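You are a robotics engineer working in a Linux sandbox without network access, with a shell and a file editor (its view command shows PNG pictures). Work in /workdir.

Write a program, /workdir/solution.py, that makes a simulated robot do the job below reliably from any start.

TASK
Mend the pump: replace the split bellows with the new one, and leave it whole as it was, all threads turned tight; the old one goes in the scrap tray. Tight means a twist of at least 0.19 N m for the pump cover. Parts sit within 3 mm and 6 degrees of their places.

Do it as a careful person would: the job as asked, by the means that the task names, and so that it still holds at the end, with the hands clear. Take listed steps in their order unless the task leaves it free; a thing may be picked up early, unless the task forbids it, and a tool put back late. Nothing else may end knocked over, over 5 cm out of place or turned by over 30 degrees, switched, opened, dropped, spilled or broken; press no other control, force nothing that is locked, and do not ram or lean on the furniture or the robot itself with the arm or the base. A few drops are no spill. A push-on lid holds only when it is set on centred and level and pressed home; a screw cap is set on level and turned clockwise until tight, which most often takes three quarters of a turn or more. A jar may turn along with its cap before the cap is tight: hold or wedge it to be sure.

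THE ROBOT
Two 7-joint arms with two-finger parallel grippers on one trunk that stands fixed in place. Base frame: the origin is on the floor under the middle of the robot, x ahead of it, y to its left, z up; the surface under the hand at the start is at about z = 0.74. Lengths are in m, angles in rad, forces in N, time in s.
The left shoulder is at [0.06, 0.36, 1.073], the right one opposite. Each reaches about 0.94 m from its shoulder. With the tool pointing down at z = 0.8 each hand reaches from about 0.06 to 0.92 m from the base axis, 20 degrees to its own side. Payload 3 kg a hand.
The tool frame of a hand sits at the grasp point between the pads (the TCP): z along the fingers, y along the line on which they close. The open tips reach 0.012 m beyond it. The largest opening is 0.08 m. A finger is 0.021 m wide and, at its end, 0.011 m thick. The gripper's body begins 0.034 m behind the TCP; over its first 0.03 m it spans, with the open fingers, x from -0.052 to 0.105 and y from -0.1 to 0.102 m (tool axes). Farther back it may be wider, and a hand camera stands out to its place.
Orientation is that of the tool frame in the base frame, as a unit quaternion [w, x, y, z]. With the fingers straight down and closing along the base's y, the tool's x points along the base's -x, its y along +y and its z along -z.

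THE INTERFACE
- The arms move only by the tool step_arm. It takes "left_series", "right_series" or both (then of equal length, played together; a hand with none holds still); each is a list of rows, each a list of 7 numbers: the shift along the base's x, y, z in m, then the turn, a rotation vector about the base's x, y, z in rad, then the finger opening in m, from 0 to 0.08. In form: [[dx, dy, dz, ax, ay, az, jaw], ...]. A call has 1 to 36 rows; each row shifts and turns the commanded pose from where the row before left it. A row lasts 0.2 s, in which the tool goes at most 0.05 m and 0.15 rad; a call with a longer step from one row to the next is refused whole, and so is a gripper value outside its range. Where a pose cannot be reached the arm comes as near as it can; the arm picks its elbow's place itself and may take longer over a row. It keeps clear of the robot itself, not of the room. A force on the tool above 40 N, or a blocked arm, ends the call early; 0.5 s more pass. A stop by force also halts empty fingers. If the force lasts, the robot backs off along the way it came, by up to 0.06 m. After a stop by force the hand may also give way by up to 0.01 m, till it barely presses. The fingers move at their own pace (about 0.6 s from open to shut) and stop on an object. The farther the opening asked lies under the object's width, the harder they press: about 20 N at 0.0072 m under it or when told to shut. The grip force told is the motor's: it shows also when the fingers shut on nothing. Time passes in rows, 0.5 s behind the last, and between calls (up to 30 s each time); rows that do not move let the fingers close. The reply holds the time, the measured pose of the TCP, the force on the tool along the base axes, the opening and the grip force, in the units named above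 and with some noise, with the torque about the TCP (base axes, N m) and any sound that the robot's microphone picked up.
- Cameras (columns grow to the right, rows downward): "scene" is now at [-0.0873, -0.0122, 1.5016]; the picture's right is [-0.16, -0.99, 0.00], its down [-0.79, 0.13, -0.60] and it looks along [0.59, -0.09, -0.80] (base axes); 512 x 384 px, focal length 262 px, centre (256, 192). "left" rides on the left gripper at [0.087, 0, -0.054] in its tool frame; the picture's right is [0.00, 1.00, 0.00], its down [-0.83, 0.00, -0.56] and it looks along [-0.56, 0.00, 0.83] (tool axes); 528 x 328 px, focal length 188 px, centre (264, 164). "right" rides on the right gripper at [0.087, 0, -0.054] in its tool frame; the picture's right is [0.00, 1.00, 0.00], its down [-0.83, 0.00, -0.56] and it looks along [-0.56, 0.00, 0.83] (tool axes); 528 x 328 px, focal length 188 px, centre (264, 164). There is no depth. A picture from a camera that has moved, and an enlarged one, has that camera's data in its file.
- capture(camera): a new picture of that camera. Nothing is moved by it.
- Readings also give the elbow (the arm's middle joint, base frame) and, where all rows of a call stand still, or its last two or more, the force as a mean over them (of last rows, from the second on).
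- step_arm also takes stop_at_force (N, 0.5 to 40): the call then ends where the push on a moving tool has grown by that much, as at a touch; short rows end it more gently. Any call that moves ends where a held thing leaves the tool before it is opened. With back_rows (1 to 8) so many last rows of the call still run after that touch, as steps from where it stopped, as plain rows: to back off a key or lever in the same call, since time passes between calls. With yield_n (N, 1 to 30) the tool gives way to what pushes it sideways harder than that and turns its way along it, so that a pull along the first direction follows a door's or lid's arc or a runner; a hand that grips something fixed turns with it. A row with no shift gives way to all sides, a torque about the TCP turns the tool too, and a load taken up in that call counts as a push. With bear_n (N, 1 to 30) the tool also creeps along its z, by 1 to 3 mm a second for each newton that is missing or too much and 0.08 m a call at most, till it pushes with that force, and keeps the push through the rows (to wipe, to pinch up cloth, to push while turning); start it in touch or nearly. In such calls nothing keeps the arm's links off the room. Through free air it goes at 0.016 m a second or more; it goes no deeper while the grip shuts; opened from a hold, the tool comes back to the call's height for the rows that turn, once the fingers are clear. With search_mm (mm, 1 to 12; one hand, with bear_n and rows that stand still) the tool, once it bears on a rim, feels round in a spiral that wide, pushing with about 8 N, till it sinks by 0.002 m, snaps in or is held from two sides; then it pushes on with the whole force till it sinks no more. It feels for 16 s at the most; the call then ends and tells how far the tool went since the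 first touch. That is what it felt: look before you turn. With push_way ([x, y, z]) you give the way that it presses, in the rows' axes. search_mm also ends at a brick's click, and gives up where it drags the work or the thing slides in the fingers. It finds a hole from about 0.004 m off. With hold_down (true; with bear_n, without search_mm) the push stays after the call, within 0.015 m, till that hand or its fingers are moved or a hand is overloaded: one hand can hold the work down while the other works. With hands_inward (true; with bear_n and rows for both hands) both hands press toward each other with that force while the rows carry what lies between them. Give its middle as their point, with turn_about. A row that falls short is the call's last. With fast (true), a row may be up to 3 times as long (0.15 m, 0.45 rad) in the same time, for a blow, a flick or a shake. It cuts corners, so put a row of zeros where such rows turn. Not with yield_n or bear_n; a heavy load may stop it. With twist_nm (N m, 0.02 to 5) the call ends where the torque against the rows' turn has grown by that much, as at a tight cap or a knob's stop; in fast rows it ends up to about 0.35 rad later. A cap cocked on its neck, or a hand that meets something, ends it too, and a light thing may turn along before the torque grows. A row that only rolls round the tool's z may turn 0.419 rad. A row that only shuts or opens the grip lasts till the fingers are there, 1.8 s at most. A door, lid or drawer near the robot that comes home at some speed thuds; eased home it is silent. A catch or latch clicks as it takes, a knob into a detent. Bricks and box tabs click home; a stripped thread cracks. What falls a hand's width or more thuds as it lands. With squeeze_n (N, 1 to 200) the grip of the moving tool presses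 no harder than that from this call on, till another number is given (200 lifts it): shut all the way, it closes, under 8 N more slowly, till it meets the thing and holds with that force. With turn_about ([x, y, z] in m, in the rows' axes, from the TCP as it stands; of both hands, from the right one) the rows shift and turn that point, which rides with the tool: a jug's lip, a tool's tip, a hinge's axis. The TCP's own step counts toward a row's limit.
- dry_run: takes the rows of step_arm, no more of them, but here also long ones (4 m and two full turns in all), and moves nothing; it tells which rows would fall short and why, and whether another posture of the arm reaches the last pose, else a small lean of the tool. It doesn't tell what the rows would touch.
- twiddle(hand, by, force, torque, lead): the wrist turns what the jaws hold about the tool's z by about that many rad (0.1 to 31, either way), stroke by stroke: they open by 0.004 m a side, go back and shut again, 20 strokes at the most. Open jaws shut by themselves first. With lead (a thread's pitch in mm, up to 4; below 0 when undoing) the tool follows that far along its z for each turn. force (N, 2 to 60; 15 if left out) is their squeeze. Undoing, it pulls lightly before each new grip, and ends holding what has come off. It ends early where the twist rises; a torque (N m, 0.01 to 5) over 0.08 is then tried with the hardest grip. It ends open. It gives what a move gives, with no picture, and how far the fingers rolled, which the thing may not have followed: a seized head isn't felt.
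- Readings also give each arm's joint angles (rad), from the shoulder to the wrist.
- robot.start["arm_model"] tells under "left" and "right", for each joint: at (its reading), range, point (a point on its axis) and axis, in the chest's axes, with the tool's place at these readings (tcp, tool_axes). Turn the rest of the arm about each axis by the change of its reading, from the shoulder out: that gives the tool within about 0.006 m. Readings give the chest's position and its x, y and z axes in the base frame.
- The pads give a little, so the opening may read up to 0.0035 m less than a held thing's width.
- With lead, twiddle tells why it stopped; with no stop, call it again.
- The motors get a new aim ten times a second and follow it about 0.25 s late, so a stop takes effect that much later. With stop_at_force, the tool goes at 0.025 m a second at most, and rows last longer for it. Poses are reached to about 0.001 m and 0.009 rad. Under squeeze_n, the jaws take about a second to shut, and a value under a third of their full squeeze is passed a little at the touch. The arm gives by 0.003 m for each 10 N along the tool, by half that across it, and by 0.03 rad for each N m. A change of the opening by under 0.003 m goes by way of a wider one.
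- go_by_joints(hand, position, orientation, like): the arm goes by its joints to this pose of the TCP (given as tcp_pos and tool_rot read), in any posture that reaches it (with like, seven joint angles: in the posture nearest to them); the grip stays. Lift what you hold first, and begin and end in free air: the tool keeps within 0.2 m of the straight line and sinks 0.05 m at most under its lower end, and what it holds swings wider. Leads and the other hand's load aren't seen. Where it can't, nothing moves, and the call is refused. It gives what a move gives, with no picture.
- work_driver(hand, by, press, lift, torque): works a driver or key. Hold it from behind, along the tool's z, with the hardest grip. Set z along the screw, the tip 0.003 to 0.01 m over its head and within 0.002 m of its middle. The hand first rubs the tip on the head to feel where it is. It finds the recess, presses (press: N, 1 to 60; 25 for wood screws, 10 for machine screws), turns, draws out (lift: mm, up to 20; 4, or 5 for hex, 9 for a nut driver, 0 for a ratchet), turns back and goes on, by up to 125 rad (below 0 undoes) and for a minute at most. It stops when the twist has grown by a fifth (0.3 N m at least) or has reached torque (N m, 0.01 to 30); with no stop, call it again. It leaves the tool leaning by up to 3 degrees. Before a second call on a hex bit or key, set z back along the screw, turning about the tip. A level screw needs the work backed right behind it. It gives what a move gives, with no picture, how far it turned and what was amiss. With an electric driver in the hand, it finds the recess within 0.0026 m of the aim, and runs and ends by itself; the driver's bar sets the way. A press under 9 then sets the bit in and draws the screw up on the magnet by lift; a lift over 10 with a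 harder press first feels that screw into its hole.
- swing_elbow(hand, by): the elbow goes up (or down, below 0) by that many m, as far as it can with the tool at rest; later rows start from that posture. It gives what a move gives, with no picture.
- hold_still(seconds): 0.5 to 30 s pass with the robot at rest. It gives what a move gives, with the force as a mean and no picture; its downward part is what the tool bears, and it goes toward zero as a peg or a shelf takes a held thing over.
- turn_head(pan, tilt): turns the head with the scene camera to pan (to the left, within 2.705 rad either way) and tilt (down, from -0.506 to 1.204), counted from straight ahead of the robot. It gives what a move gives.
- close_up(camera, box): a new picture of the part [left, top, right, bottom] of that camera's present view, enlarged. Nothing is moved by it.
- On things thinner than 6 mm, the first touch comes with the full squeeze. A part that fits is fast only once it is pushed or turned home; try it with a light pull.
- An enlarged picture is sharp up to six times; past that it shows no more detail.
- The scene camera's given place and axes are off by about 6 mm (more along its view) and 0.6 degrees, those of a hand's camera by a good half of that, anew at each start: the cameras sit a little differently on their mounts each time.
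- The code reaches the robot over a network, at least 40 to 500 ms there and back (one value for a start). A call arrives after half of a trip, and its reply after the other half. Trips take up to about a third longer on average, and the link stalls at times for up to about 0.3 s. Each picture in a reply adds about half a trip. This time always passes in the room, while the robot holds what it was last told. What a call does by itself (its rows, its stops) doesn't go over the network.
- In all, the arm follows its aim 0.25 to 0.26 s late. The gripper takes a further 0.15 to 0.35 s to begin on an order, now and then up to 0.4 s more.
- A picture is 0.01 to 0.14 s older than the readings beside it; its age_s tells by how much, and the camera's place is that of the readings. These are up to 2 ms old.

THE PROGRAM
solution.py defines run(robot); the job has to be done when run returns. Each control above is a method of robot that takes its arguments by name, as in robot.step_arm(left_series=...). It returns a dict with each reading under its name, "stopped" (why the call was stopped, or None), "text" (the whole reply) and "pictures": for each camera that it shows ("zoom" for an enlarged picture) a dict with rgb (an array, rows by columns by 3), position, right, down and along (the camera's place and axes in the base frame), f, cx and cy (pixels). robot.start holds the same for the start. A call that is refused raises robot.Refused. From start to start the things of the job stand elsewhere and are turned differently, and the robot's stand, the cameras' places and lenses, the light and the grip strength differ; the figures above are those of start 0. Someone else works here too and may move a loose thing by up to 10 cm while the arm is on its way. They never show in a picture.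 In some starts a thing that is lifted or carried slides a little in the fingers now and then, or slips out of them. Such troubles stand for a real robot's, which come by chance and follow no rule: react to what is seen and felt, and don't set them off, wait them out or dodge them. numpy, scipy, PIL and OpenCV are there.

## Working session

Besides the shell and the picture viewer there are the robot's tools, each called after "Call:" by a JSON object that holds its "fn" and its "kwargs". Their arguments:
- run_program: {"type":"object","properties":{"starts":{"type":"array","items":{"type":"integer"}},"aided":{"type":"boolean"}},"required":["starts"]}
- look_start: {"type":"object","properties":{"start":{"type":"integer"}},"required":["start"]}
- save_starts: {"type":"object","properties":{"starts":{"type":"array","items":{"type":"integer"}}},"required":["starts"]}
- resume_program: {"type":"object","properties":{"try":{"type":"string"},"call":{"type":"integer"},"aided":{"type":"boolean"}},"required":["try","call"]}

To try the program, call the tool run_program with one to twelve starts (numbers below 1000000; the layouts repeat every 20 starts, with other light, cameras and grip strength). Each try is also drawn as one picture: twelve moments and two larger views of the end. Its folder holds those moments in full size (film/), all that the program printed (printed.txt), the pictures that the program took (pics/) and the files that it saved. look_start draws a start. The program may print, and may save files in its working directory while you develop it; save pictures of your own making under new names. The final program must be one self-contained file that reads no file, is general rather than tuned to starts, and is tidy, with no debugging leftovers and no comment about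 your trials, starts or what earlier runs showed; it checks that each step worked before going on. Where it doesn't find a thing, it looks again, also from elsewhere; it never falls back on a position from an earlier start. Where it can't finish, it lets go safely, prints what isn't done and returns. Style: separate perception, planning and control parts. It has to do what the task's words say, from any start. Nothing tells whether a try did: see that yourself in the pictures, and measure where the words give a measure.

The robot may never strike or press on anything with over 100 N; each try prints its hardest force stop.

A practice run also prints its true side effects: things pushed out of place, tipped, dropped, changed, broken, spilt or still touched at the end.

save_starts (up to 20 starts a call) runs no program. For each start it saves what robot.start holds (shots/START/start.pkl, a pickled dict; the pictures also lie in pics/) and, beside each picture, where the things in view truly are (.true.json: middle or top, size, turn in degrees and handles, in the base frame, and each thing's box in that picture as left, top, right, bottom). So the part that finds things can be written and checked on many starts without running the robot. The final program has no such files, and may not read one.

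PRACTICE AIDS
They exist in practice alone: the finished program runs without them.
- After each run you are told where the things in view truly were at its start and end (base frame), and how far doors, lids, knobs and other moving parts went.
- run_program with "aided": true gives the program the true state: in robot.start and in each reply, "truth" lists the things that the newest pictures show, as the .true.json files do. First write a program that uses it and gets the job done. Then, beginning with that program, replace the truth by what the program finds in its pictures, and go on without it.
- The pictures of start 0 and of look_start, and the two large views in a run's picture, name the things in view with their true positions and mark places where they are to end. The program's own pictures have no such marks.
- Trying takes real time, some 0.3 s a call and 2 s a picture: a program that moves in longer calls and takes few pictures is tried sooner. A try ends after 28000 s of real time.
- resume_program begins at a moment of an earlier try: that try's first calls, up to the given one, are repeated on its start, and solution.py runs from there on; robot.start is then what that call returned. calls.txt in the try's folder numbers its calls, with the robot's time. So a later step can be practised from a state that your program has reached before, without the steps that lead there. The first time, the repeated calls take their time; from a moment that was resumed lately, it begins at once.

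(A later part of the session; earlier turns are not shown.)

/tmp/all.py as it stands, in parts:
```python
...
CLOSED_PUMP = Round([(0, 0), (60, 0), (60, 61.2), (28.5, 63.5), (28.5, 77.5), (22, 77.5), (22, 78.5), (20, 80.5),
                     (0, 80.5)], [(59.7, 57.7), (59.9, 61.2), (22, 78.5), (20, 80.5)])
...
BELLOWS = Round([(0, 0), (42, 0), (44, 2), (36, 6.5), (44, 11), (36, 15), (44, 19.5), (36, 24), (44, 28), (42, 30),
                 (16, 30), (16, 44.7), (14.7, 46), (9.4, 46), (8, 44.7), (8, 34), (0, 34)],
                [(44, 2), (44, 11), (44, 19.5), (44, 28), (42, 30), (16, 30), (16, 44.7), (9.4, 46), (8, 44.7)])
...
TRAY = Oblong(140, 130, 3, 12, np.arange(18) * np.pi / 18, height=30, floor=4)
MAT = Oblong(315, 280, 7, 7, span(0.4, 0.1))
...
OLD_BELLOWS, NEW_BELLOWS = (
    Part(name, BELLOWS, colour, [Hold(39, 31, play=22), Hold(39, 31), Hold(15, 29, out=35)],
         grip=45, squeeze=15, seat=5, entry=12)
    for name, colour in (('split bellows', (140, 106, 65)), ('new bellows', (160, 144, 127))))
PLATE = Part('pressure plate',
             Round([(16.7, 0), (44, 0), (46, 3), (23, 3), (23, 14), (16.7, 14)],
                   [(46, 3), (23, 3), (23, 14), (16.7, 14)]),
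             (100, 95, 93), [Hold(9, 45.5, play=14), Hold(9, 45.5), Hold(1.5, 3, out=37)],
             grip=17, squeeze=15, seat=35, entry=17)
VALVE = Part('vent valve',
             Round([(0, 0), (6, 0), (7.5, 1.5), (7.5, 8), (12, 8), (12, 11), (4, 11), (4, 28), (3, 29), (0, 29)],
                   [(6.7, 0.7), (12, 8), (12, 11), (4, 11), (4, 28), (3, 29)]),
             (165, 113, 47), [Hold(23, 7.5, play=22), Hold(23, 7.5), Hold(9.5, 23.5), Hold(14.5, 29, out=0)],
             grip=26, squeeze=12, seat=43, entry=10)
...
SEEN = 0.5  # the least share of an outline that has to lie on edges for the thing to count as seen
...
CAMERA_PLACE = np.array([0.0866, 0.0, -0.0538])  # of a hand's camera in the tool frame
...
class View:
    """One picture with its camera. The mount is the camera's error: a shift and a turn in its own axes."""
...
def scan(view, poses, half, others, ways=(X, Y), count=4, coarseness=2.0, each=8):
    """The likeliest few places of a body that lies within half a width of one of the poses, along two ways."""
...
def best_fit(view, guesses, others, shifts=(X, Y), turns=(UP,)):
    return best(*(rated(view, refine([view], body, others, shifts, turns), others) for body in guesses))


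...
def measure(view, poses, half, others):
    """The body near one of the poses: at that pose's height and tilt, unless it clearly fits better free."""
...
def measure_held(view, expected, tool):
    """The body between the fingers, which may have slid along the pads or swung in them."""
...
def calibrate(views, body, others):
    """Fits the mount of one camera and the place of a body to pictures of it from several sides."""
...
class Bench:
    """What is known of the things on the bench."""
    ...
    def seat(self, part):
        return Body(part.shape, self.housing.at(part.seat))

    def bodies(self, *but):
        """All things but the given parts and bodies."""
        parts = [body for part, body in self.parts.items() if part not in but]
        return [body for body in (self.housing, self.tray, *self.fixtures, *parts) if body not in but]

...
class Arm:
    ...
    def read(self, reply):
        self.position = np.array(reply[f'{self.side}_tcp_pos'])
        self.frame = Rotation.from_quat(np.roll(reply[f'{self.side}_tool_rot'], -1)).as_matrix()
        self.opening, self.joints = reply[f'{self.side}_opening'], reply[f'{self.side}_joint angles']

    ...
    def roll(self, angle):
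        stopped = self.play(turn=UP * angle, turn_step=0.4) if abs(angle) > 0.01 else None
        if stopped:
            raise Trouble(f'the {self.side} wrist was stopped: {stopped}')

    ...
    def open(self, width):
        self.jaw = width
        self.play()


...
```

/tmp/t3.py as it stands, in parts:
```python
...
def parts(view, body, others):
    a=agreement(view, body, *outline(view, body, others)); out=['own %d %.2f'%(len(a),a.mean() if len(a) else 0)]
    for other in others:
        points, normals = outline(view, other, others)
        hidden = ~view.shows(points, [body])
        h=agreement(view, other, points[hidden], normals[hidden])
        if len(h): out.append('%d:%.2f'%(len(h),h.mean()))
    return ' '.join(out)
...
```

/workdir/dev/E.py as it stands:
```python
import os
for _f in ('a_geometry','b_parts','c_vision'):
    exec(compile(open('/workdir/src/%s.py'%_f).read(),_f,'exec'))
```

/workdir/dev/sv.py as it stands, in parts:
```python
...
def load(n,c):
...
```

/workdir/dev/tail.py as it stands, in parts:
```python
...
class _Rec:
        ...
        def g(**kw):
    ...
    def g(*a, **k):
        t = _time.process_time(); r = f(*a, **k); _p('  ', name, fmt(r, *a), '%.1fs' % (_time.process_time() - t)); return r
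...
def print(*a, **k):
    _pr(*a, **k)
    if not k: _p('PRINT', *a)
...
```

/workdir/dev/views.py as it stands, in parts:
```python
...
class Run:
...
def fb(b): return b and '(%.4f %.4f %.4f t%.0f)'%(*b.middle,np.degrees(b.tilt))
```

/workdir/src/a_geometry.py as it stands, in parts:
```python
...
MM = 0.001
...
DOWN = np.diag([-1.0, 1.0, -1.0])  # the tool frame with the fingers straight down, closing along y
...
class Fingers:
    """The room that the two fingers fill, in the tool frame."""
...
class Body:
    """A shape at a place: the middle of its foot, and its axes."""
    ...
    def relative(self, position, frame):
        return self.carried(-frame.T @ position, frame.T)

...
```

```bash
cd /workdir; for r in 044_start28 044_start26; do echo == $r; awk '/PUT_IN pressure plate/{f=1} /PUT_IN valve spring/{f=0} f' runs/$r/log.txt | cut -c1-210 | head -75; done
```

```text
== 044_start28
[215 359] PUT_IN pressure plate right
[215 359] FIND pressure plate right
[217 364]       arm moved on [-0.1 -0.1 -0.5]
[217 364]    measure (0.4185 -0.4295 0.7396 tilt 0.0) sup 0.90 d [ 0.  -0.1  0. ] 0.4s
[217 364]    -> find ([0.4185, -0.4295, 0.7466], 'tilt 0', ('truth', [0.419, -0.429, 0.747], 0))
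[217 364]     colour pressure plate [87.0, 87.0, 87.0] housing (0.4787 -0.1195 0.7493 tilt 0.0)
[217 364] PICK pressure plate right
[219 366]       arm moved on [-0.5 -0.2 -0.3]
[219 366]    measure (0.4172 -0.4316 0.7396 tilt 0.0) sup 0.04 d [-1.3 -2.1  0. ] 0.9s
[219 366]   TROUBLE in pick the pressure plate is not before the fingers
[219 366] PRINT Once more: the pressure plate is not before the fingers.
[219 366] RECOVER right
[222 371] TAKE_OFF pressure plate right
[222 371] FIND pressure plate right
[223 371]       arm moved on [-0.4 -0.  -0.2]
[223 371]    measure (0.4179 -0.4193 0.7396 tilt 0.0) sup 0.05 d [-0.6 10.2  0. ] 1.0s
[223 371] SEARCH pressure plate right
[226 376]    sightings 2 poses at [ 0.48 -0.38  0.75]: ['(0.5435 -0.4063 0.7559 tilt 164.1)', '(0.5511 -0.4299 0.7535 tilt 164.5)', '(0.5389 -0.4181 0.7561 tilt 169.6)'] 2.0s
[230 382]    measure_twice (0.5469 -0.4069 0.7401 tilt 159.4) sup 0.10 colour [50.5 49.  46. ] 4.7s
[232 388]       arm moved on [-0.4 -0.5 -0.6]
[234 390]       arm moved on [-0.2  0.4  0. ]
[234 390]    measure_twice (0.5643 -0.4169 0.7319 tilt 173.1) sup 0.00 colour [44.  42.5 39. ] 3.6s
[237 397]    sightings 2 poses at [ 0.35 -0.38  0.75]: ['(0.3598 -0.4468 0.7386 tilt 0.3)', '(0.3598 -0.4469 0.7447 tilt 179.4)'] 1.9s
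[241 402]    measure_twice (0.3593 -0.4465 0.7391 tilt 0.0) sup 0.94 colour [98. 97. 97.] 4.0s
[241 402]    -> search ([0.3593, -0.4465, 0.7461], 'tilt 0', ('truth', [0.36, -0.446, 0.747], 0))
[241 402]    -> find ([0.3593, -0.4465, 0.7461], 'tilt 0', ('truth', [0.36, -0.446, 0.747], 0))
[241 402]     colour pressure plate [101.0, 101.0, 101.0] housing (0.4787 -0.1195 0.7493 tilt 0.0)
[241 402] PUT_IN new bellows right
[241 402] FIND new bellows right
[243 409]    measure (0.4782 -0.1189 0.7547 tilt 0.0) sup 0.78 d [-0.   0.2  0. ] 1.6s
[244 409]    -> find ([0.4782, -0.1189, 0.7777], 'tilt 0', ('truth', [0.479, -0.119, 0.778], 0))
[244 409]     colour new bellows [184.0, 168.5, 154.5] housing (0.4785 -0.1192 0.7493 tilt 0.0)
[244 409] FIND pressure plate right
[246 414]       arm moved on [-0.  -0.  -0.5]
[246 414]    measure (0.3592 -0.4466 0.7391 tilt 0.0) sup 0.94 d [-0.1 -0.1  0. ] 0.6s
[246 414]    -> find ([0.3592, -0.4466, 0.7461], 'tilt 0', ('truth', [0.36, -0.446, 0.747], 0))
[246 414]     colour pressure plate [100.0, 100.0, 99.0] housing (0.4785 -0.1192 0.7493 tilt 0.0)
[246 414] PICK pressure plate right
[248 417]       arm moved on [ 0.1 -0.2 -0.5]
[248 417]    measure (0.3593 -0.4469 0.7391 tilt 0.0) sup 0.78 d [ 0.1 -0.2  0. ] 0.5s
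[250 419]    measure (0.3594 -0.4466 0.7391 tilt 0.0) sup 0.77 d [0.  0.2 0. ] 0.4s
[254 425]    measure_held (0.3594 -0.4459 0.8216 tilt 0.0) sup 0.77 slide [-0.  -0.1  0.6] 0.4s
[254 425]    -> pick ('op', 0.0451, 'hold', 0, 'grip', '(-0.0002 0.0000 0.0167 tilt 179.9)', 'rot', [-0.0, 0.0, -0.0])
[256 429]    measure_held (0.4783 -0.1206 0.8210 tilt 0.0) sup 0.80 slide [-0.  -0.1  0. ] 0.4s
[256 429]    LOWER place [ 0.4785 -0.1192  0.7843] mouth [ 0.4782 -0.1189  0.8007] grip (-0.0001 0.0000 0.0167 tilt 179.9) [ 0.002 -0.    -1.   ]
[256 429] LOWER right
[257 431]       play [ 0.4 -0.2  0. ] -> [ 0.478  -0.1207  0.8377] aim [ 0.4784 -0.1192  0.8381] foot (0.4781 -0.1207 0.8210 tilt 0.0)
[258 432]       play [ -0.   -0.  -16.7] -> [ 0.4788 -0.1202  0.8207] aim [ 0.4784 -0.1192  0.8214] foot (0.4789 -0.1202 0.8040 tilt 0.0)
[259 433]       play [-0.5  0.9  0.2] -> [ 0.478  -0.1191  0.8207] aim [ 0.4779 -0.1183  0.8217] foot (0.4781 -0.1191 0.8040 tilt 0.0)
[260 435]       play [ -0.   -0.  -11.5] -> [ 0.4781 -0.1195  0.8096] aim [ 0.4779 -0.1183  0.8102] foot (0.4782 -0.1195 0.7929 tilt 0.0)
[261 437]    step [0.4785, -0.119, 0.8012] F [0.3, -0.4, -0.3] T [0.01, 0.0, 0.01] op 0.0451 stopped in row 6 (right hand): the force on the tool changed by as much as was asked; the commanded pose now lies on 
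[261 437]       play [ -0.   -0.  -13.5] -> [ 0.4785 -0.119   0.8012] aim [ 0.4779 -0.1183  0.8012] foot (0.4786 -0.1190 0.7845 tilt 0.0)
[261 437]    -> lower ('gap 0.2', 'off', [0.1, 0.2], 'tilt 0', 'rot', [0.0, 0.0, -0.0])
[263 440] FIND pressure plate right
[265 441]    measure (0.4784 -0.1190 0.7845 tilt 0.0) sup 0.90 d [-0.2 -0.   0. ] 1.9s
[266 441]    measure (0.4778 -0.1196 0.7547 tilt 0.0) sup 0.61 d [-0.4 -0.6  0. ] 1.0s
[266 441]    -> find ([0.4784, -0.119, 0.7915], 'tilt 0', ('truth', [0.479, -0.119, 0.792], 0))
[266 441]     colour pressure plate [160.0, 151.5, 147.5] housing (0.4787 -0.1192 0.7493 tilt 0.0)
[266 441] PUT_IN vent valve right
[266 441] FIND vent valve right
[268 447]    measure (0.4882 -0.3196 0.7395 tilt 0.0) sup 0.83 d [0.2 0.1 0. ] 0.7s
[268 447]    -> find ([0.4882, -0.3196, 0.754], 'tilt 0', ('truth', [0.489, -0.319, 0.754], 0))
[268 447]     colour vent valve [142.0, 98.0, 33.5] housing (0.4787 -0.1192 0.7493 tilt 0.0)
[268 447] PICK vent valve right
[270 449]       arm moved on [-0.5 -0.2  0.7]
[270 449]    measure (0.4885 -0.3194 0.7395 tilt 0.0) sup 0.82 d [0.3 0.1 0. ] 0.7s
[272 452]    measure (0.4881 -0.3197 0.7395 tilt 0.0) sup 0.74 d [-0.4 -0.2  0. ] 0.9s
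[276 459]    measure_held (0.4889 -0.3184 0.8214 tilt 0.2) sup 0.73 slide [ 0.4 -0.1 -0.1] 0.5s
[276 459]    -> pick ('op', 0.0068, 'hold', 0, 'grip', '(-0.0003 0.0000 0.0258 tilt 180.0)', 'rot', [-0.0, 0.0, -0.01])
[278 462]    measure_held (0.4789 -0.1202 0.8217 tilt 0.2) sup 0.69 slide [-0.1 -0.2  0. ] 0.5s
[278 462]    LOWER place [ 0.4787 -0.1192  0.7923] mouth [ 0.4778 -0.1196  0.8007] grip (-0.0003 0.0000 0.0258 tilt 180.0) [-0. -0. -1.]
[278 462] LOWER right
[279 464]       play [0.9 0.3 0. ] -> [ 0.4794 -0.1192  0.8476] aim [ 0.4784 -0.1192  0.8471] foot (0.4796 -0.1193 0.8218 tilt 0.3)
[280 465]       play [ -0.   -0.  -16.5] -> [ 0.4792 -0.12    0.8306] aim [ 0.4784 -0.1192  0.8306] foot (0.4794 -0.1201 0.8048 tilt 0.3)
[281 466]       play [-1.1  0.4  0.3] -> [ 0.4787 -0.1195  0.8307] aim [ 0.4772 -0.1188  0.8309] foot (0.4790 -0.1196 0.8049 tilt 0.2)
== 044_start26
[255 446] PUT_IN pressure plate left
[258 459] FIND pressure plate right
[260 461]    measure (0.4595 -0.3811 0.7403 tilt 0.0) sup 0.94 d [-0. -0.  0.] 0.4s
[260 461]    -> find ([0.4595, -0.3811, 0.7473], 'tilt 0', ('truth', [0.46, -0.381, 0.747], 0))
[260 461]     colour pressure plate [105.0, 98.0, 97.0] housing (0.5305 -0.0705 0.7500 tilt 0.0)
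[260 461] PICK pressure plate right
[262 464]       arm moved on [-0.5 -0.3 -0.3]
[262 464]    measure (0.4593 -0.3812 0.7403 tilt 0.0) sup 0.80 d [-0.2 -0.1  0. ] 0.6s
[265 468]    measure (0.4599 -0.3810 0.7403 tilt 0.0) sup 0.72 d [0.6 0.3 0. ] 0.4s
[268 474]    step [0.4607, -0.3811, 0.8316] F [0.3, 0.5, -0.1] T [0.01, -0.06, 0.0] op 0.0144 stopped in row 7 (right hand): the held thing left the tool; the commanded pose is now the measured one
[268 474]   TROUBLE in pick the right arm was stopped: stopped in row 7 (right hand): the held thing left the tool; the commanded pose is now the measured one
[268 474] PRINT Once more: the right arm was stopped: stopped in row 7 (right hand): the held thing left the tool; the commanded pose is now the measured one.
[268 474] RECOVER right
[271 478] TAKE_OFF pressure plate right
[271 478] FIND pressure plate right
[273 479]    measure (0.4613 -0.3844 0.8080 tilt 0.0) sup 0.09 d [ 1.4 -3.4  0. ] 1.3s
[273 479] SEARCH pressure plate right
[276 483]    sightings 2 poses at [ 0.4  -0.33  0.75]: ['(0.4609 -0.3810 0.7389 tilt 0.2)', '(0.4546 -0.3808 0.7562 tilt 177.0)'] 1.8s
[278 487]       arm moved on [-0.4  0.1  0.1]
[280 489]    measure_twice (0.4597 -0.3806 0.7402 tilt 0.0) sup 0.92 colour [97. 91. 89.] 4.0s
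[280 489]    -> search ([0.4597, -0.3806, 0.7472], 'tilt 0', ('truth', [0.46, -0.381, 0.747], 0))
[280 489]    -> find ([0.4597, -0.3806, 0.7472], 'tilt 0', ('truth', [0.46, -0.381, 0.747], 0))
[280 489]     colour pressure plate [109.0, 102.0, 101.0] housing (0.5305 -0.0705 0.7500 tilt 0.0)
[280 489] PICK pressure plate right
[283 496]    measure (0.4598 -0.3807 0.7402 tilt 0.0) sup 0.80 d [ 0.1 -0.2  0. ] 0.6s
[285 499]    measure (0.4599 -0.3804 0.7402 tilt 0.0) sup 0.76 d [0.1 0.3 0. ] 0.7s
[289 505]    measure_held (0.4618 -0.3809 0.8217 tilt 0.1) sup 0.78 slide [-0.2  0.   0.4] 0.4s
[289 505]    -> pick ('op', 0.0452, 'hold', 0, 'grip', '(-0.0001 -0.0000 0.0170 tilt 179.8)', 'rot', [0.0, 0.0, -0.0])
[289 505] PARK right
[291 507]    measure_held (0.4617 -0.3813 0.8216 tilt 0.1) sup 0.77 slide [ 0.  0. -0.] 0.4s
[292 507]    looks_empty True (0.4605 -0.3805 0.7400 tilt 0.0) 0.7s
[292 507]    LOWER place [ 0.4605 -0.3805  0.74  ] mouth None grip (-0.0001 -0.0000 0.0170 tilt 179.8) [ 0.004  0.    -1.   ]
[292 507] LOWER right
[301 524]    step [0.4613, -0.3807, 0.7575] F [-0.4, 1.0, 0.9] T [0.0, 0.01, 0.0] op 0.0452 stopped in row 5 (right hand): the force on the tool changed by as much as was asked; the commanded pose now lies on t
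[301 524]    -> lower ('gap 0.5', 'off', [0.8, -0.1], 'tilt 0', 'rot', [0.0, 0.0, -0.0])
[303 527] FIND pressure plate right
[305 528]    measure (0.4612 -0.3808 0.7404 tilt 0.0) sup 0.94 d [-0.1 -0.1  0. ] 0.4s
[305 528]    -> find ([0.4612, -0.3808, 0.7474], 'tilt 0', ('truth', [0.461, -0.381, 0.747], 0))
[305 528]     colour pressure plate [97.0, 91.0, 90.0] housing (0.5305 -0.0705 0.7500 tilt 0.0)
[305 528] PUT_IN new bellows right
[305 528] FIND new bellows right
[307 532]    measure (0.5309 -0.0708 0.7556 tilt 0.0) sup 0.74 d [-0.2 -0.1  0. ] 1.2s
[308 532]    -> find ([0.5309, -0.0708, 0.7786], 'tilt 0', ('truth', [0.531, -0.071, 0.778], 0))
[308 532]     colour new bellows [204.0, 175.0, 159.5] housing (0.5303 -0.0706 0.7500 tilt 0.0)
[308 532] FIND pressure plate right
[310 536]       arm moved on [-0.4 -0.2 -0.3]
[310 536]    measure (0.4611 -0.3807 0.7404 tilt 0.0) sup 0.94 d [-0.1  0.1  0. ] 0.4s
[310 536]    -> find ([0.4611, -0.3807, 0.7474], 'tilt 0', ('truth', [0.461, -0.381, 0.747], 0))
[310 536]     colour pressure plate [116.0, 109.0, 108.0] housing (0.5303 -0.0706 0.7500 tilt 0.0)
[310 536] PICK pressure plate right
[312 539]       arm moved on [-0.  -0.4 -0.2]
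[312 539]    measure (0.4609 -0.3810 0.7404 tilt 0.0) sup 0.81 d [-0.2 -0.3  0. ] 0.6s
[315 543]       arm moved on [-0.4 -0.1 -0.4]
[315 543]    measure (0.4612 -0.3808 0.7404 tilt 0.0) sup 0.78 d [0.3 0.2 0. ] 0.4s
[318 548]    measure_held (0.4615 -0.3804 0.8211 tilt 0.0) sup 0.78 slide [0.2 0.1 0.2] 0.4s
[318 548]    -> pick ('op', 0.045, 'hold', 0, 'grip', '(-0.0005 0.0000 0.0163 tilt 179.9)', 'rot', [0.0, 0.0, -0.0])
[320 552]       arm moved on [ 0.1 -0.6 -0.2]
[320 552]    measure_held (0.5325 -0.0720 0.8242 tilt 0.0) sup 0.78 slide [-0.1  0.1  0.1] 0.4s
[320 552]    LOWER place [ 0.5303 -0.0706  0.785 ] mouth [ 0.5309 -0.0708  0.8016] grip (-0.0004 0.0000 0.0162 tilt 179.9) [ 0.002 -0.    -1.   ]
[320 552] LOWER right
[321 554]       play [-0.3  0.2  0. ] -> [ 0.5311 -0.0718  0.8393] aim [ 0.53   -0.0706  0.8384] foot (0.5314 -0.0718 0.8231 tilt 0.0)
[322 556]       play [ -0.   -0.  -18.1] -> [ 0.5303 -0.071   0.8206] aim [ 0.53   -0.0706  0.8203] foot (0.5306 -0.0710 0.8044 tilt 0.1)
[323 558]       play [ -0.   -0.  -11.5] -> [ 0.5304 -0.0712  0.8097] aim [ 0.53   -0.0706  0.8088] foot (0.5307 -0.0712 0.7935 tilt 0.0)
[324 559]       play [-0.3  0.4 -0. ] -> [ 0.5303 -0.0713  0.8095] aim [ 0.5297 -0.0701  0.8088] foot (0.5306 -0.0713 0.7933 tilt 0.0)
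[325 560]       play [-0.2  0.5  0.1] -> [ 0.5291 -0.071   0.8097] aim [ 0.5295 -0.0696  0.8089] foot (0.5294 -0.0710 0.7935 tilt 0.0)
[326 561]       play [ 0.6  0.3 -0. ] -> [ 0.5292 -0.0711  0.8096] aim [ 0.5301 -0.0694  0.8089] foot (0.5295 -0.0711 0.7934 tilt 0.0)
[327 562]       play [0.6 0.4 0.1] -> [ 0.5304 -0.0703  0.8104] aim [ 0.5307 -0.069   0.809 ] foot (0.5307 -0.0703 0.7942 tilt 0.0)
[328 564]    step [0.5315, -0.0704, 0.8019] F [0.8, -0.1, -0.5] T [-0.04, 0.01, -0.01] op 0.045 stopped in row 7 (right hand): the force on the tool changed by as much as was asked; the commanded pose now lies 
[328 564]       play [ -0.   -0.  -13.5] -> [ 0.5315 -0.0704  0.8019] aim [ 0.5307 -0.069   0.8019] foot (0.5318 -0.0704 0.7857 tilt 0.0)
[328 564]    -> lower ('gap 0.7', 'off', [1.5, 0.2], 'tilt 0', 'rot', [0.0, 0.0, -0.0])
[330 567] FIND pressure plate right
[332 568]    measure (0.5308 -0.0706 0.7857 tilt 0.0) sup 0.88 d [-1.  -0.2  0. ] 1.6s
[333 568]    measure (0.5304 -0.0693 0.7556 tilt 0.0) sup 0.50 d [-0.4  1.5  0. ] 0.9s
[333 568]    -> find ([0.5308, -0.0706, 0.7927], 'tilt 0', ('truth', [0.531, -0.07, 0.792], 0))
[333 568]     colour pressure plate [199.0, 175.0, 168.0] housing (0.5303 -0.0706 0.7500 tilt 0.0)
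```

```bash
cd /workdir; cat dev/sv.py; cat runs/043_start28/pics/308_zoom.json; ls runs/043_start28/pics | head -30
```

```text
exec(open('/workdir/dev/views.py').read())
PN={p.name:p for p in (OLD_BELLOWS,*STACK)}
def load(n,c):
    d=pickle.load(open('/workdir/runs/%s/sight_%d.pkl'%(n,c),'rb'))
    v=View(dict(rgb=d[1],f=d[2],cx=d[3][0]+.5,cy=d[3][1]+.5,position=d[4],right=d[5][:,0],down=d[5][:,1],along=d[5][:,2]),np.zeros(3),np.zeros(6))
    v.foreground=[Body(Fingers(o),f,fr) for o,f,fr in d[6]]
    h=d[8]; log=open('/workdir/runs/%s/log.txt'%n).read()
    t=[float(x) for x in re.findall(r'\((\S+) (\S+) (\S+) tilt',re.search(r'-> survey.*',log).group(0))[2]]
    b=Bench(Body(CLOSED_PUMP,h),Body(MAT,[h[0],h[1]-0.24,0.74]),Body(TRAY,t),Body(BELLOWS,[h[0]+0.2,h[1]+0.3,0.74]))
    b.parts={PN[k]:Body(PN[k].shape,f,fr) for k,f,fr in d[7]}
    part=PN[d[0]]
    return part,v,b,[Body(part.shape,f,fr) for f,fr in d[9]],d[10]
def draw(v,bodies,others,name):
    im=v.rgb[:,:,::-1].copy()
    for b,c in zip(bodies,[(0,255,0),(255,0,255),(255,255,0),(0,0,255)]):
        for p in v.project(outline(v,b,others)[0]): cv2.circle(im,tuple(int(round(x)) for x in p),1,c,-1)
    cv2.imwrite(name,im)
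def getrun(name):
    r=Run.__new__(Run); s=r; s.dir=run='/workdir/runs/'+name
    calls=[l.split() for l in open(run+'/calls.txt') if l.strip() and l.split()[0].isdigit()]
    shots=[int(c[0]) for c in calls if c[3] in('close_up','capture')]
    files=[f for f in sorted(glob.glob(run+'/pics/*.png'),key=lambda f:int(os.path.basename(f).split('_')[0])) if not os.path.basename(f).startswith('000')]
    s.files=dict(zip(shots,files)); s.log=open(run+'/log.txt').read()
    s.mount=np.array(re.search(r'calibrate .* mount \[(.*?)\]',s.log).group(1).split(),float)/1000
    st=pickle.load(open('/workdir/shots/%s/start.pkl'%name.split('start')[1],'rb'))
    s.offset=st['pictures']['right']['position']-np.array(st['right_tcp_pos'])-Rotation.from_quat(np.roll(st['right_tool_rot'],-1)).as_matrix()@CAMERA_PLACE
    return r
{"position": [0.3978, -0.1173, 0.9022], "right": [-0.0002, 1.0, -0.0023], "down": [0.8278, 0.0014, 0.561], "along": [0.561, -0.0018, -0.8278], "f": 710.7, "cx": 282.9, "cy": -79.2, "age_s": 0.113}000_left.json
000_left.png
000_right.json
000_right.png
000_scene.json
000_scene.png
005_scene.json
005_scene.png
006_zoom.json
006_zoom.png
007_zoom.json
007_zoom.png
008_zoom.json
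008_zoom.png
009_zoom.json
009_zoom.png
012_zoom.json
012_zoom.png
015_zoom.json
015_zoom.png
017_zoom.json
017_zoom.png
019_zoom.json
019_zoom.png
022_zoom.json
022_zoom.png
024_zoom.json
024_zoom.png
028_zoom.json
028_zoom.png
```

```bash
cd /workdir; cat dev/views.py; ls shots; grep -h calibrate runs/044_start28/log.txt runs/044_start26/log.txt; for r in 044_start28 044_start26; do echo == $r; awk '/PUT_IN vent valve/{f=1} /PUT_IN valve spring/{f=0} f' runs/$r/log.txt | grep -E "LOWER p|play|lower|find " | cut -c1-210 ; done
```

```text
import sys,os,glob,json,re,pickle,time
exec(open('/workdir/dev/E.py').read()); exec(open('/workdir/src/d_planning.py').read())
class Run:
    def __init__(s,name):
        s.dir=run='/workdir/runs/'+name
        calls=[l.split() for l in open(run+'/calls.txt') if l.strip() and l.split()[0].isdigit()]
        shots=[int(c[0]) for c in calls if c[3] in('close_up','capture')]
        files=[f for f in sorted(glob.glob(run+'/pics/*.png'),key=lambda f:int(os.path.basename(f).split('_')[0])) if not os.path.basename(f).startswith('000')]
        s.files=dict(zip(shots,files)); s.log=open(run+'/log.txt').read()
        s.mount=np.array(re.search(r'calibrate .* mount \[(.*?)\]',s.log).group(1).split(),float)/1000
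        st=pickle.load(open('/workdir/shots/%s/start.pkl'%name.split('start')[1],'rb'))
        s.offset=st['pictures']['right']['position']-np.array(st['right_tcp_pos'])-Rotation.from_quat(np.roll(st['right_tool_rot'],-1)).as_matrix()@CAMERA_PLACE
    def view(s,call):
        f=s.files[call]; p={k:np.array(v) if isinstance(v,list) else v for k,v in json.load(open(f[:-4]+'.json')).items()}
        p['rgb']=cv2.imread(f)[:,:,::-1].copy(); return View(p,s.offset,s.mount)
    def bench(s,gone):
        h=[float(x) for x in re.search(r'calibrate \((\S+) (\S+) (\S+)',s.log).groups()]
        b=Bench(Body(CLOSED_PUMP,h),Body(MAT,[h[0],h[1]-0.24,0.74]),Body(TRAY,[h[0],h[1]+0.3,0.74]),Body(BELLOWS,[h[0]+0.2,h[1]+0.3,0.74]))
        for p in gone: del b.parts[p]
        return b
def fb(b): return b and '(%.4f %.4f %.4f t%.0f)'%(*b.middle,np.degrees(b.tilt))
0
1
10
11
12
13
14
15
16
17
18
19
2
3
4
5
6
7
8
9
[21 32]    calibrate (0.4797 -0.1197 0.7493 tilt 0.0) sup 0.76 mount [ 2.7 -1.  -0.4 -2.9 -3.9 -2.6] 1.0s
[21 36]    calibrate (0.5299 -0.0699 0.7500 tilt 0.0) sup 0.70 mount [-0.9 -5.   0.6 -0.7 -1.2  0.4] 1.1s
[232 404]    calibrate (0.5304 -0.0705 0.7505 tilt 0.0) sup 0.84 mount [ 3.1  3.5 -1.9 -6.  -2.2 -0.8] 1.2s
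== 044_start28
[268 447]    -> find ([0.4882, -0.3196, 0.754], 'tilt 0', ('truth', [0.489, -0.319, 0.754], 0))
[278 462]    LOWER place [ 0.4787 -0.1192  0.7923] mouth [ 0.4778 -0.1196  0.8007] grip (-0.0003 0.0000 0.0258 tilt 180.0) [-0. -0. -1.]
[279 464]       play [0.9 0.3 0. ] -> [ 0.4794 -0.1192  0.8476] aim [ 0.4784 -0.1192  0.8471] foot (0.4796 -0.1193 0.8218 tilt 0.3)
[280 465]       play [ -0.   -0.  -16.5] -> [ 0.4792 -0.12    0.8306] aim [ 0.4784 -0.1192  0.8306] foot (0.4794 -0.1201 0.8048 tilt 0.3)
[281 466]       play [-1.1  0.4  0.3] -> [ 0.4787 -0.1195  0.8307] aim [ 0.4772 -0.1188  0.8309] foot (0.4790 -0.1196 0.8049 tilt 0.2)
[282 467]       play [-0.8  0.   0.3] -> [ 0.4779 -0.119   0.8317] aim [ 0.4764 -0.1188  0.8312] foot (0.4782 -0.1191 0.8059 tilt 0.2)
[283 469]       play [-0. -0. -8.] -> [ 0.4779 -0.1197  0.8238] aim [ 0.4764 -0.1188  0.8232] foot (0.4782 -0.1198 0.7980 tilt 0.2)
[284 470]       play [ 0.3  0.4 -0.5] -> [ 0.4781 -0.1187  0.8238] aim [ 0.4767 -0.1184  0.8227] foot (0.4784 -0.1188 0.7980 tilt 0.2)
[285 472]       play [ -0.  -0. -10.] -> [ 0.478  -0.1185  0.8184] aim [ 0.4767 -0.1184  0.8184] foot (0.4782 -0.1186 0.7926 tilt 0.3)
[285 472]    -> lower ('gap 0.3', 'off', [-0.4, 0.6], 'tilt 0', 'rot', [-0.0, 0.0, -0.01])
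[290 475]    -> find ([0.4776, -0.1195, 0.8071], 'tilt 0', ('truth', [0.478, -0.119, 0.807], 0))
== 044_start26
[335 574]    -> find ([0.5302, -0.2693, 0.755], 'tilt 0', ('truth', [0.53, -0.269, 0.754], 0))
[350 604]    -> find ([0.5491, -0.2007, 0.7553], 'tilt 0', ('truth', [0.549, -0.201, 0.754], 0))
[353 613]    -> find ([0.5306, -0.0703, 0.7927], 'tilt 0', ('truth', [0.531, -0.07, 0.792], 0))
[355 618]    -> find ([0.5492, -0.2006, 0.7553], 'tilt 0', ('truth', [0.549, -0.201, 0.754], 0))
[367 638]    LOWER place [ 0.5301 -0.0705  0.793 ] mouth [ 0.531  -0.0703  0.8016] grip (-0.0006 0.0000 0.0260 tilt 179.8) [ 0.004 -0.    -1.   ]
[368 640]       play [-0.6 -0.2  0. ] -> [ 0.5272 -0.0699  0.8471] aim [ 0.5296 -0.0705  0.8482] foot (0.5278 -0.0700 0.8211 tilt 0.3)
[369 642]       play [ -0.   -0.  -15.1] -> [ 0.5295 -0.0711  0.832 ] aim [ 0.5296 -0.0705  0.8331] foot (0.5301 -0.0712 0.8060 tilt 0.3)
[370 643]       play [ 0.6  0.6 -0. ] -> [ 0.5307 -0.0702  0.8321] aim [ 0.5302 -0.0698  0.8331] foot (0.5313 -0.0703 0.8061 tilt 0.3)
[371 645]       play [-0. -0. -8.] -> [ 0.5297 -0.0705  0.8249] aim [ 0.5302 -0.0698  0.8251] foot (0.5303 -0.0706 0.7989 tilt 0.3)
[372 647]       play [ -0.  -0. -10.] -> [ 0.5297 -0.0703  0.8195] aim [ 0.5302 -0.0698  0.8195] foot (0.5303 -0.0704 0.7935 tilt 0.3)
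[372 647]    -> lower ('gap 0.5', 'off', [0.2, 0.1], 'tilt 0', 'rot', [-0.0, 0.0, 0.0])
[377 651]    -> find ([0.5296, -0.0703, 0.808], 'tilt 0', ('truth', [0.53, -0.07, 0.807], 0))
```

Call:
{"fn": "save_starts", "kwargs": {"starts": [26,28]}}

```text
shots/26: start.pkl, pics/000_scene.true.json, pics/000_right.true.json, pics/000_left.true.json
shots/28: start.pkl, pics/000_scene.true.json, pics/000_right.true.json, pics/000_left.true.json
```

```bash
cd /workdir; python3 - <<'EOF'
import glob,os,json
for run in ('043_start28','043_start26'):
    d='runs/'+run
    calls=[l.split() for l in open(d+'/calls.txt') if l.strip() and l.split()[0].isdigit()]
    shots=[int(c[0]) for c in calls if c[3] in('close_up','capture')]
    files=[f for f in sorted(glob.glob(d+'/pics/*.png'),key=lambda f:int(os.path.basename(f).split('_')[0])) if not os.path.basename(f).startswith('000')]
    print(run)
    for c,f in zip(shots,files):
        j=json.load(open(f[:-4]+'.json'))
        if 200<c<420 and j['position'][1]>-0.17: print(c,j['position'],j['along'],j['f'])
EOF
```

```text
043_start28
209 [0.349, 0.1105, 0.9181] [0.5627, -0.0011, -0.8266] 515.3
210 [0.349, 0.1105, 0.9181] [0.5628, -0.001, -0.8266] 250.3
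212 [0.5391, 0.0428, 0.9192] [0.5626, -0.0013, -0.8268] 533.0
214 [0.5352, 0.0419, 0.862] [0.5628, -0.0008, -0.8266] 391.4
216 [0.5356, 0.0404, 0.8381] [0.5625, -0.001, -0.8269] 332.4
220 [0.5351, 0.0409, 0.9201] [0.5629, -0.0007, -0.8265] 332.4
222 [0.3936, -0.1185, 0.9195] [0.5627, -0.0009, -0.8266] 332.4
232 [0.3927, -0.1176, 0.9179] [0.5636, -0.0004, -0.826] 490.7
233 [0.3927, -0.1176, 0.9178] [0.5635, -0.0005, -0.8261] 332.4
244 [0.3943, -0.1181, 0.892] [0.5638, 0.0006, -0.8259] 291.7
255 [0.3937, -0.1181, 0.9179] [0.564, 0.0006, -0.8257] 441.7
256 [0.3937, -0.1181, 0.9178] [0.5639, 0.0006, -0.8258] 328.9
268 [0.3978, -0.1173, 0.9022] [0.561, -0.0018, -0.8278] 710.7
277 [0.396, -0.1186, 0.9027] [0.5614, -0.0017, -0.8275] 710.7
293 [0.3942, -0.118, 0.9187] [0.5611, -0.0017, -0.8278] 441.7
294 [0.3942, -0.1181, 0.9187] [0.5611, -0.0018, -0.8278] 330.7
307 [0.3972, -0.1177, 0.902] [0.5615, -0.002, -0.8275] 710.7
316 [0.3971, -0.1186, 0.9015] [0.5614, -0.0019, -0.8276] 710.7
337 [0.3933, -0.1176, 0.9186] [0.5611, -0.002, -0.8277] 441.7
338 [0.3933, -0.1178, 0.9186] [0.5611, -0.0017, -0.8277] 332.4
349 [0.3991, -0.118, 0.9016] [0.561, -0.0016, -0.8278] 702.7
357 [0.3971, -0.1188, 0.9013] [0.5614, -0.0022, -0.8275] 702.7
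373 [0.3944, -0.1174, 0.9181] [0.5609, -0.0019, -0.8278] 438.5
374 [0.3943, -0.1176, 0.9181] [0.561, -0.0017, -0.8278] 328.9
385 [0.3969, -0.1176, 0.902] [0.5613, -0.0017, -0.8277] 702.7
393 [0.3969, -0.1199, 0.9012] [0.5614, -0.0018, -0.8275] 702.7
408 [0.3929, -0.1165, 0.918] [0.5614, -0.002, -0.8275] 441.7
409 [0.3929, -0.1168, 0.918] [0.5614, -0.0018, -0.8275] 330.7
043_start26
204 [0.4439, -0.0677, 0.9228] [0.5689, -0.0022, -0.8225] 332.4
206 [0.3814, 0.2053, 0.9226] [0.5677, 0.0016, -0.8232] 332.4
207 [0.3815, 0.2052, 0.9226] [0.5677, 0.0015, -0.8233] 252.4
217 [0.3796, 0.2012, 0.9197] [0.5632, -0.0026, -0.8263] 511.0
218 [0.3795, 0.2012, 0.9196] [0.5632, -0.0026, -0.8263] 248.3
222 [0.4465, -0.0734, 0.9882] [0.5625, 0.0008, -0.8267] 451.3
224 [0.4454, -0.0094, 0.9255] [0.5622, -0.3966, -0.7257] 363.7
226 [0.445, -0.0727, 0.9015] [0.5658, 0.001, -0.8246] 295.9
228 [0.5263, -0.1578, 0.9318] [0.0402, 0.5593, -0.8279] 351.3
230 [0.5703, -0.1495, 0.9283] [-0.2439, 0.5081, -0.8261] 343.5
233 [0.6059, 0.1913, 0.9205] [0.5614, 0.0033, -0.8276] 533.0
235 [0.5948, 0.1868, 0.8636] [0.5615, 0.0035, -0.8275] 396.4
237 [0.5929, 0.1843, 0.838] [0.5613, 0.0037, -0.8276] 336.1
246 [0.5944, 0.1854, 0.9671] [0.5645, 0.0031, -0.8254] 486.9
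248 [0.5739, 0.1891, 1.0068] [0.5639, 0.0033, -0.8259] 374.7
250 [0.5758, 0.1649, 0.9561] [0.5644, 0.0032, -0.8255] 528.5
252 [0.6067, 0.2149, 0.9566] [0.5642, 0.0028, -0.8257] 486.9
255 [0.5941, 0.186, 0.8632] [0.5644, 0.0027, -0.8255] 393.8
257 [0.5901, 0.1883, 0.8368] [0.5642, 0.003, -0.8256] 336.1
262 [0.594, 0.1869, 0.9192] [0.564, 0.0031, -0.8258] 336.1
264 [0.4473, -0.0675, 0.9204] [0.5589, -0.0011, -0.8293] 337.9
272 [0.4479, -0.0706, 0.9177] [0.5595, -0.0007, -0.8288] 490.7
273 [0.4479, -0.0707, 0.9177] [0.5595, -0.0008, -0.8288] 332.4
290 [0.4506, -0.0713, 0.8916] [0.5631, -0.0021, -0.8264] 287.6
302 [0.45, -0.0728, 0.9188] [0.5638, -0.0026, -0.8259] 429.4
303 [0.45, -0.0727, 0.9188] [0.5639, -0.0025, -0.8258] 322.0
317 [0.4507, -0.0712, 0.9007] [0.5651, -0.0013, -0.825] 702.7
328 [0.4497, -0.0674, 0.9012] [0.5649, -0.0016, -0.8251] 702.7
345 [0.449, -0.0732, 0.921] [0.5652, -0.0014, -0.825] 435.4
346 [0.449, -0.0734, 0.9209] [0.5651, -0.0015, -0.8251] 327.2
361 [0.4535, -0.072, 0.9033] [0.5651, -0.0016, -0.825] 694.8
369 [0.4494, -0.0676, 0.9] [0.5651, -0.0015, -0.825] 694.8
387 [0.4497, -0.0716, 0.9197] [0.5649, -0.0017, -0.8251] 432.4
388 [0.4497, -0.0718, 0.9196] [0.5648, -0.0017, -0.8252] 325.4
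402 [0.4528, -0.0708, 0.9014] [0.5652, -0.0015, -0.825] 694.8
413 [0.4491, -0.0666, 0.9015] [0.5651, -0.0015, -0.825] 694.8
```

```bash
cd /workdir; cat dev/E.py | head -20; cat > dev/replay.py <<'EOF'
exec(open('/workdir/dev/views.py').read())
class Final(Run):
    """a run of the final build: the mount is calibrated anew from its pictures"""
    def __init__(s,name,pump):
        s.dir=run='/workdir/runs/'+name
        calls=[l.split() for l in open(run+'/calls.txt') if l.strip() and l.split()[0].isdigit()]
        shots=[int(c[0]) for c in calls if c[3] in('close_up','capture')]
        files=[f for f in sorted(glob.glob(run+'/pics/*.png'),key=lambda f:int(os.path.basename(f).split('_')[0])) if not os.path.basename(f).startswith('000')]
        s.files=dict(zip(shots,files))
        st=pickle.load(open('/workdir/shots/%s/start.pkl'%name.split('start')[1],'rb'))
        fr=Rotation.from_quat(np.roll(st['right_tool_rot'],-1)).as_matrix()
        p=st['pictures']['right']
        s.offset=p['position']-np.array(st['right_tcp_pos'])-fr@CAMERA_PLACE
        s.on_tool=fr.T@View(p,s.offset,np.zeros(6)).told_axes
        s.mount=np.zeros(6)
        cal=[c for c in shots if c<26 and json.load(open(s.files[c][:-4]+'.json'))['position'][2]<1.2][1:6]
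        views=[s.view(c,0.08) for c in cal]
        fit=calibrate(views,Body(CLOSED_PUMP,pump),[]); s.mount=views[0].mount; s.pump=fit.body
        print('calibrated',cal,fb(fit.body),round(fit.support,2),np.round(s.mount*1000,1))
    def view(s,call,opening=0.08):
        v=Run.view(s,call); v.frame=v.told_axes@s.on_tool.T; v.tcp=v.told_place-v.frame@CAMERA_PLACE
        v.foreground.append(Body(Fingers(opening),v.tcp,v.frame)); return v
EOF
cat > /tmp/r.py <<'EOF'
exec(open('/workdir/dev/replay.py').read())
for name,pump,nb,pl,held in (('043_start28',[0.48,-0.12,0.75],(232,233),[(255,256),(293,294),(337,338),(373,374)],(266,268,277,305,307,349,385)),('043_start26',[0.53,-0.07,0.75],(272,273),[(302,303),(345,346),(387,388)],(317,328,361,369,402))):
    r=Final(name,pump); h=r.pump.foot
    b=Bench(r.pump,Body(MAT,[h[0],h[1]-0.24,0.74]),Body(TRAY,[h[0],h[1]+0.3,0.74]),Body(BELLOWS,[h[0]+0.2,h[1]+0.3,0.74]))
    b.parts={NEW_BELLOWS:b.seat(NEW_BELLOWS)}
    f=measure(r.view(nb[0]),[b.seat(NEW_BELLOWS)],0.012,b.bodies(NEW_BELLOWS)); b.parts[NEW_BELLOWS]=f.body; print('bellows',fb(f.body),round(f.support,2))
    for c1,c2 in pl:
        f=measure(r.view(c1),[b.parts.get(PLATE,b.seat(PLATE))],0.012,b.bodies(PLATE)); b.parts[PLATE]=f.body; print(c1,'plate',fb(f.body),round(f.support,2))
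        v=r.view(c2); o=b.bodies(b.housing)
        f=best_fit(v,scan(v,[b.housing],4*MM,o),o,turns=()); b.housing=f.body; print('   housing',fb(f.body),round(f.support,2))
        f=measure(v,[b.parts[NEW_BELLOWS]],4*MM,b.bodies(NEW_BELLOWS)); print('   bellows',fb(f.body),round(f.support,2),'top',np.round(f.body.top,4))
        if f.support>=SEEN: b.parts[NEW_BELLOWS]=f.body
    for c in held:
        v=r.view(c,0.007); e=Body(VALVE.shape,v.tcp+v.frame[:,2]*0.026,v.frame@DOWN)
        f=measure_held(v,e,v.frame); g=f.body.relative(v.tcp,v.frame)
        print(c,'tcp',np.round(v.tcp,4),'held foot',np.round(f.body.foot,4),'grip',np.round(g.foot*1000,1),np.round(g.axis,3),round(f.support,2))
EOF
python3 /tmp/r.py
```

```text
import os
for _f in ('a_geometry','b_parts','c_vision'):
    exec(compile(open('/workdir/src/%s.py'%_f).read(),_f,'exec'))
calibrated [12, 14, 16, 18, 20] (0.4796 -0.1196 0.7896 t0) 0.74 [ 2.6 -1.3 -0.5 -4.1 -3.3 -1.8]
bellows (0.4792 -0.1197 0.7773 t0) 0.77
255 plate (0.4798 -0.1195 0.7913 t0) 0.88
   housing (0.4796 -0.1197 0.7783 t0) 0.91
   bellows (0.4827 -0.1182 0.7723 t5) 0.66 top [ 0.4841 -0.1197  0.7952]
293 plate (0.4800 -0.1195 0.7913 t0) 0.87
   housing (0.4796 -0.1196 0.7783 t0) 0.86
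   bellows (0.4836 -0.1157 0.7690 t10) 0.63 top [ 0.4858 -0.1191  0.7917]
337 plate (0.4796 -0.1193 0.7919 t0) 0.92
   housing (0.4794 -0.1196 0.7783 t0) 0.85
   bellows (0.4835 -0.1157 0.7690 t10) 0.66 top [ 0.4857 -0.1191  0.7917]
373 plate (0.4797 -0.1193 0.7919 t0) 0.9
   housing (0.4794 -0.1196 0.7783 t0) 0.86
   bellows (0.4834 -0.1158 0.7690 t10) 0.65 top [ 0.4857 -0.1191  0.7917]
266 tcp [ 0.4887 -0.3204  0.8485] held foot [ 0.4895 -0.3206  0.8216] grip [-0.7 -0.2 26.9] [-0.  0. -1.] 0.73
268 tcp [ 0.4843 -0.1182  0.8478] held foot [ 0.4849 -0.1184  0.821 ] grip [-0.6 -0.2 26.8] [-0. -0. -1.] 0.67
277 tcp [ 0.4825 -0.1195  0.8484] held foot [ 0.4832 -0.1197  0.8215] grip [-0.6 -0.2 26.8] [-0. -0. -1.] 0.68
305 tcp [ 0.488  -0.3197  0.8473] held foot [ 0.4888 -0.3199  0.821 ] grip [-0.8 -0.2 26.3] [-0.  0. -1.] 0.74
307 tcp [ 0.4838 -0.1186  0.8477] held foot [ 0.4844 -0.1189  0.8213] grip [-0.6 -0.2 26.4] [-0.  0. -1.] 0.66
349 tcp [ 0.4856 -0.1189  0.8472] held foot [ 0.4852 -0.1191  0.8216] grip [ 0.5 -0.2 25.6] [-0.  0. -1.] 0.71
385 tcp [ 0.4834 -0.1185  0.8477] held foot [ 0.4833 -0.1187  0.8216] grip [ 0.1 -0.1 26.1] [-0. -0. -1.] 0.7
calibrated [12, 14, 16, 18, 20] (0.5299 -0.0698 0.7903 t0) 0.7 [-0.9 -5.2  0.7 -2.2 -0.8  1.4]
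bellows (0.5228 -0.0744 0.7747 t1) 0.55
302 plate (0.5322 -0.0689 0.7931 t0) 0.91
   housing (0.5320 -0.0695 0.7790 t0) 0.81
   bellows (0.5260 -0.0702 0.7747 t1) 0.36 top [ 0.5262 -0.0704  0.7977]
345 plate (0.5323 -0.0691 0.7931 t0) 0.9
   housing (0.5320 -0.0697 0.7790 t0) 0.87
   bellows (0.5266 -0.0718 0.7747 t1) 0.36 top [ 0.5268 -0.0719  0.7977]
387 plate (0.5329 -0.0686 0.7931 t0) 0.9
   housing (0.5320 -0.0695 0.7790 t0) 0.84
   bellows (0.5264 -0.0699 0.7747 t1) 0.41 top [ 0.5266 -0.07    0.7977]
317 tcp [ 0.5376 -0.0723  0.8464] held foot [ 0.538  -0.0722  0.821 ] grip [-0.3  0.1 25.5] [-0.  0. -1.] 0.7
328 tcp [ 0.5366 -0.0685  0.8469] held foot [ 0.537  -0.0684  0.8215] grip [-0.3  0.1 25.5] [-0.  0. -1.] 0.72
361 tcp [ 0.5404 -0.0732  0.849 ] held foot [ 0.5402 -0.0731  0.8238] grip [ 0.3  0.1 25.2] [-0.  0. -1.] 0.73
369 tcp [ 0.5363 -0.0687  0.8457] held foot [ 0.5362 -0.0686  0.8204] grip [ 0.2  0.1 25.3] [-0.  0. -1.] 0.72
402 tcp [ 0.5398 -0.0719  0.8471] held foot [ 0.5398 -0.0718  0.8221] grip [ 0.   0.1 25. ] [-0.  0. -1.] 0.73
```

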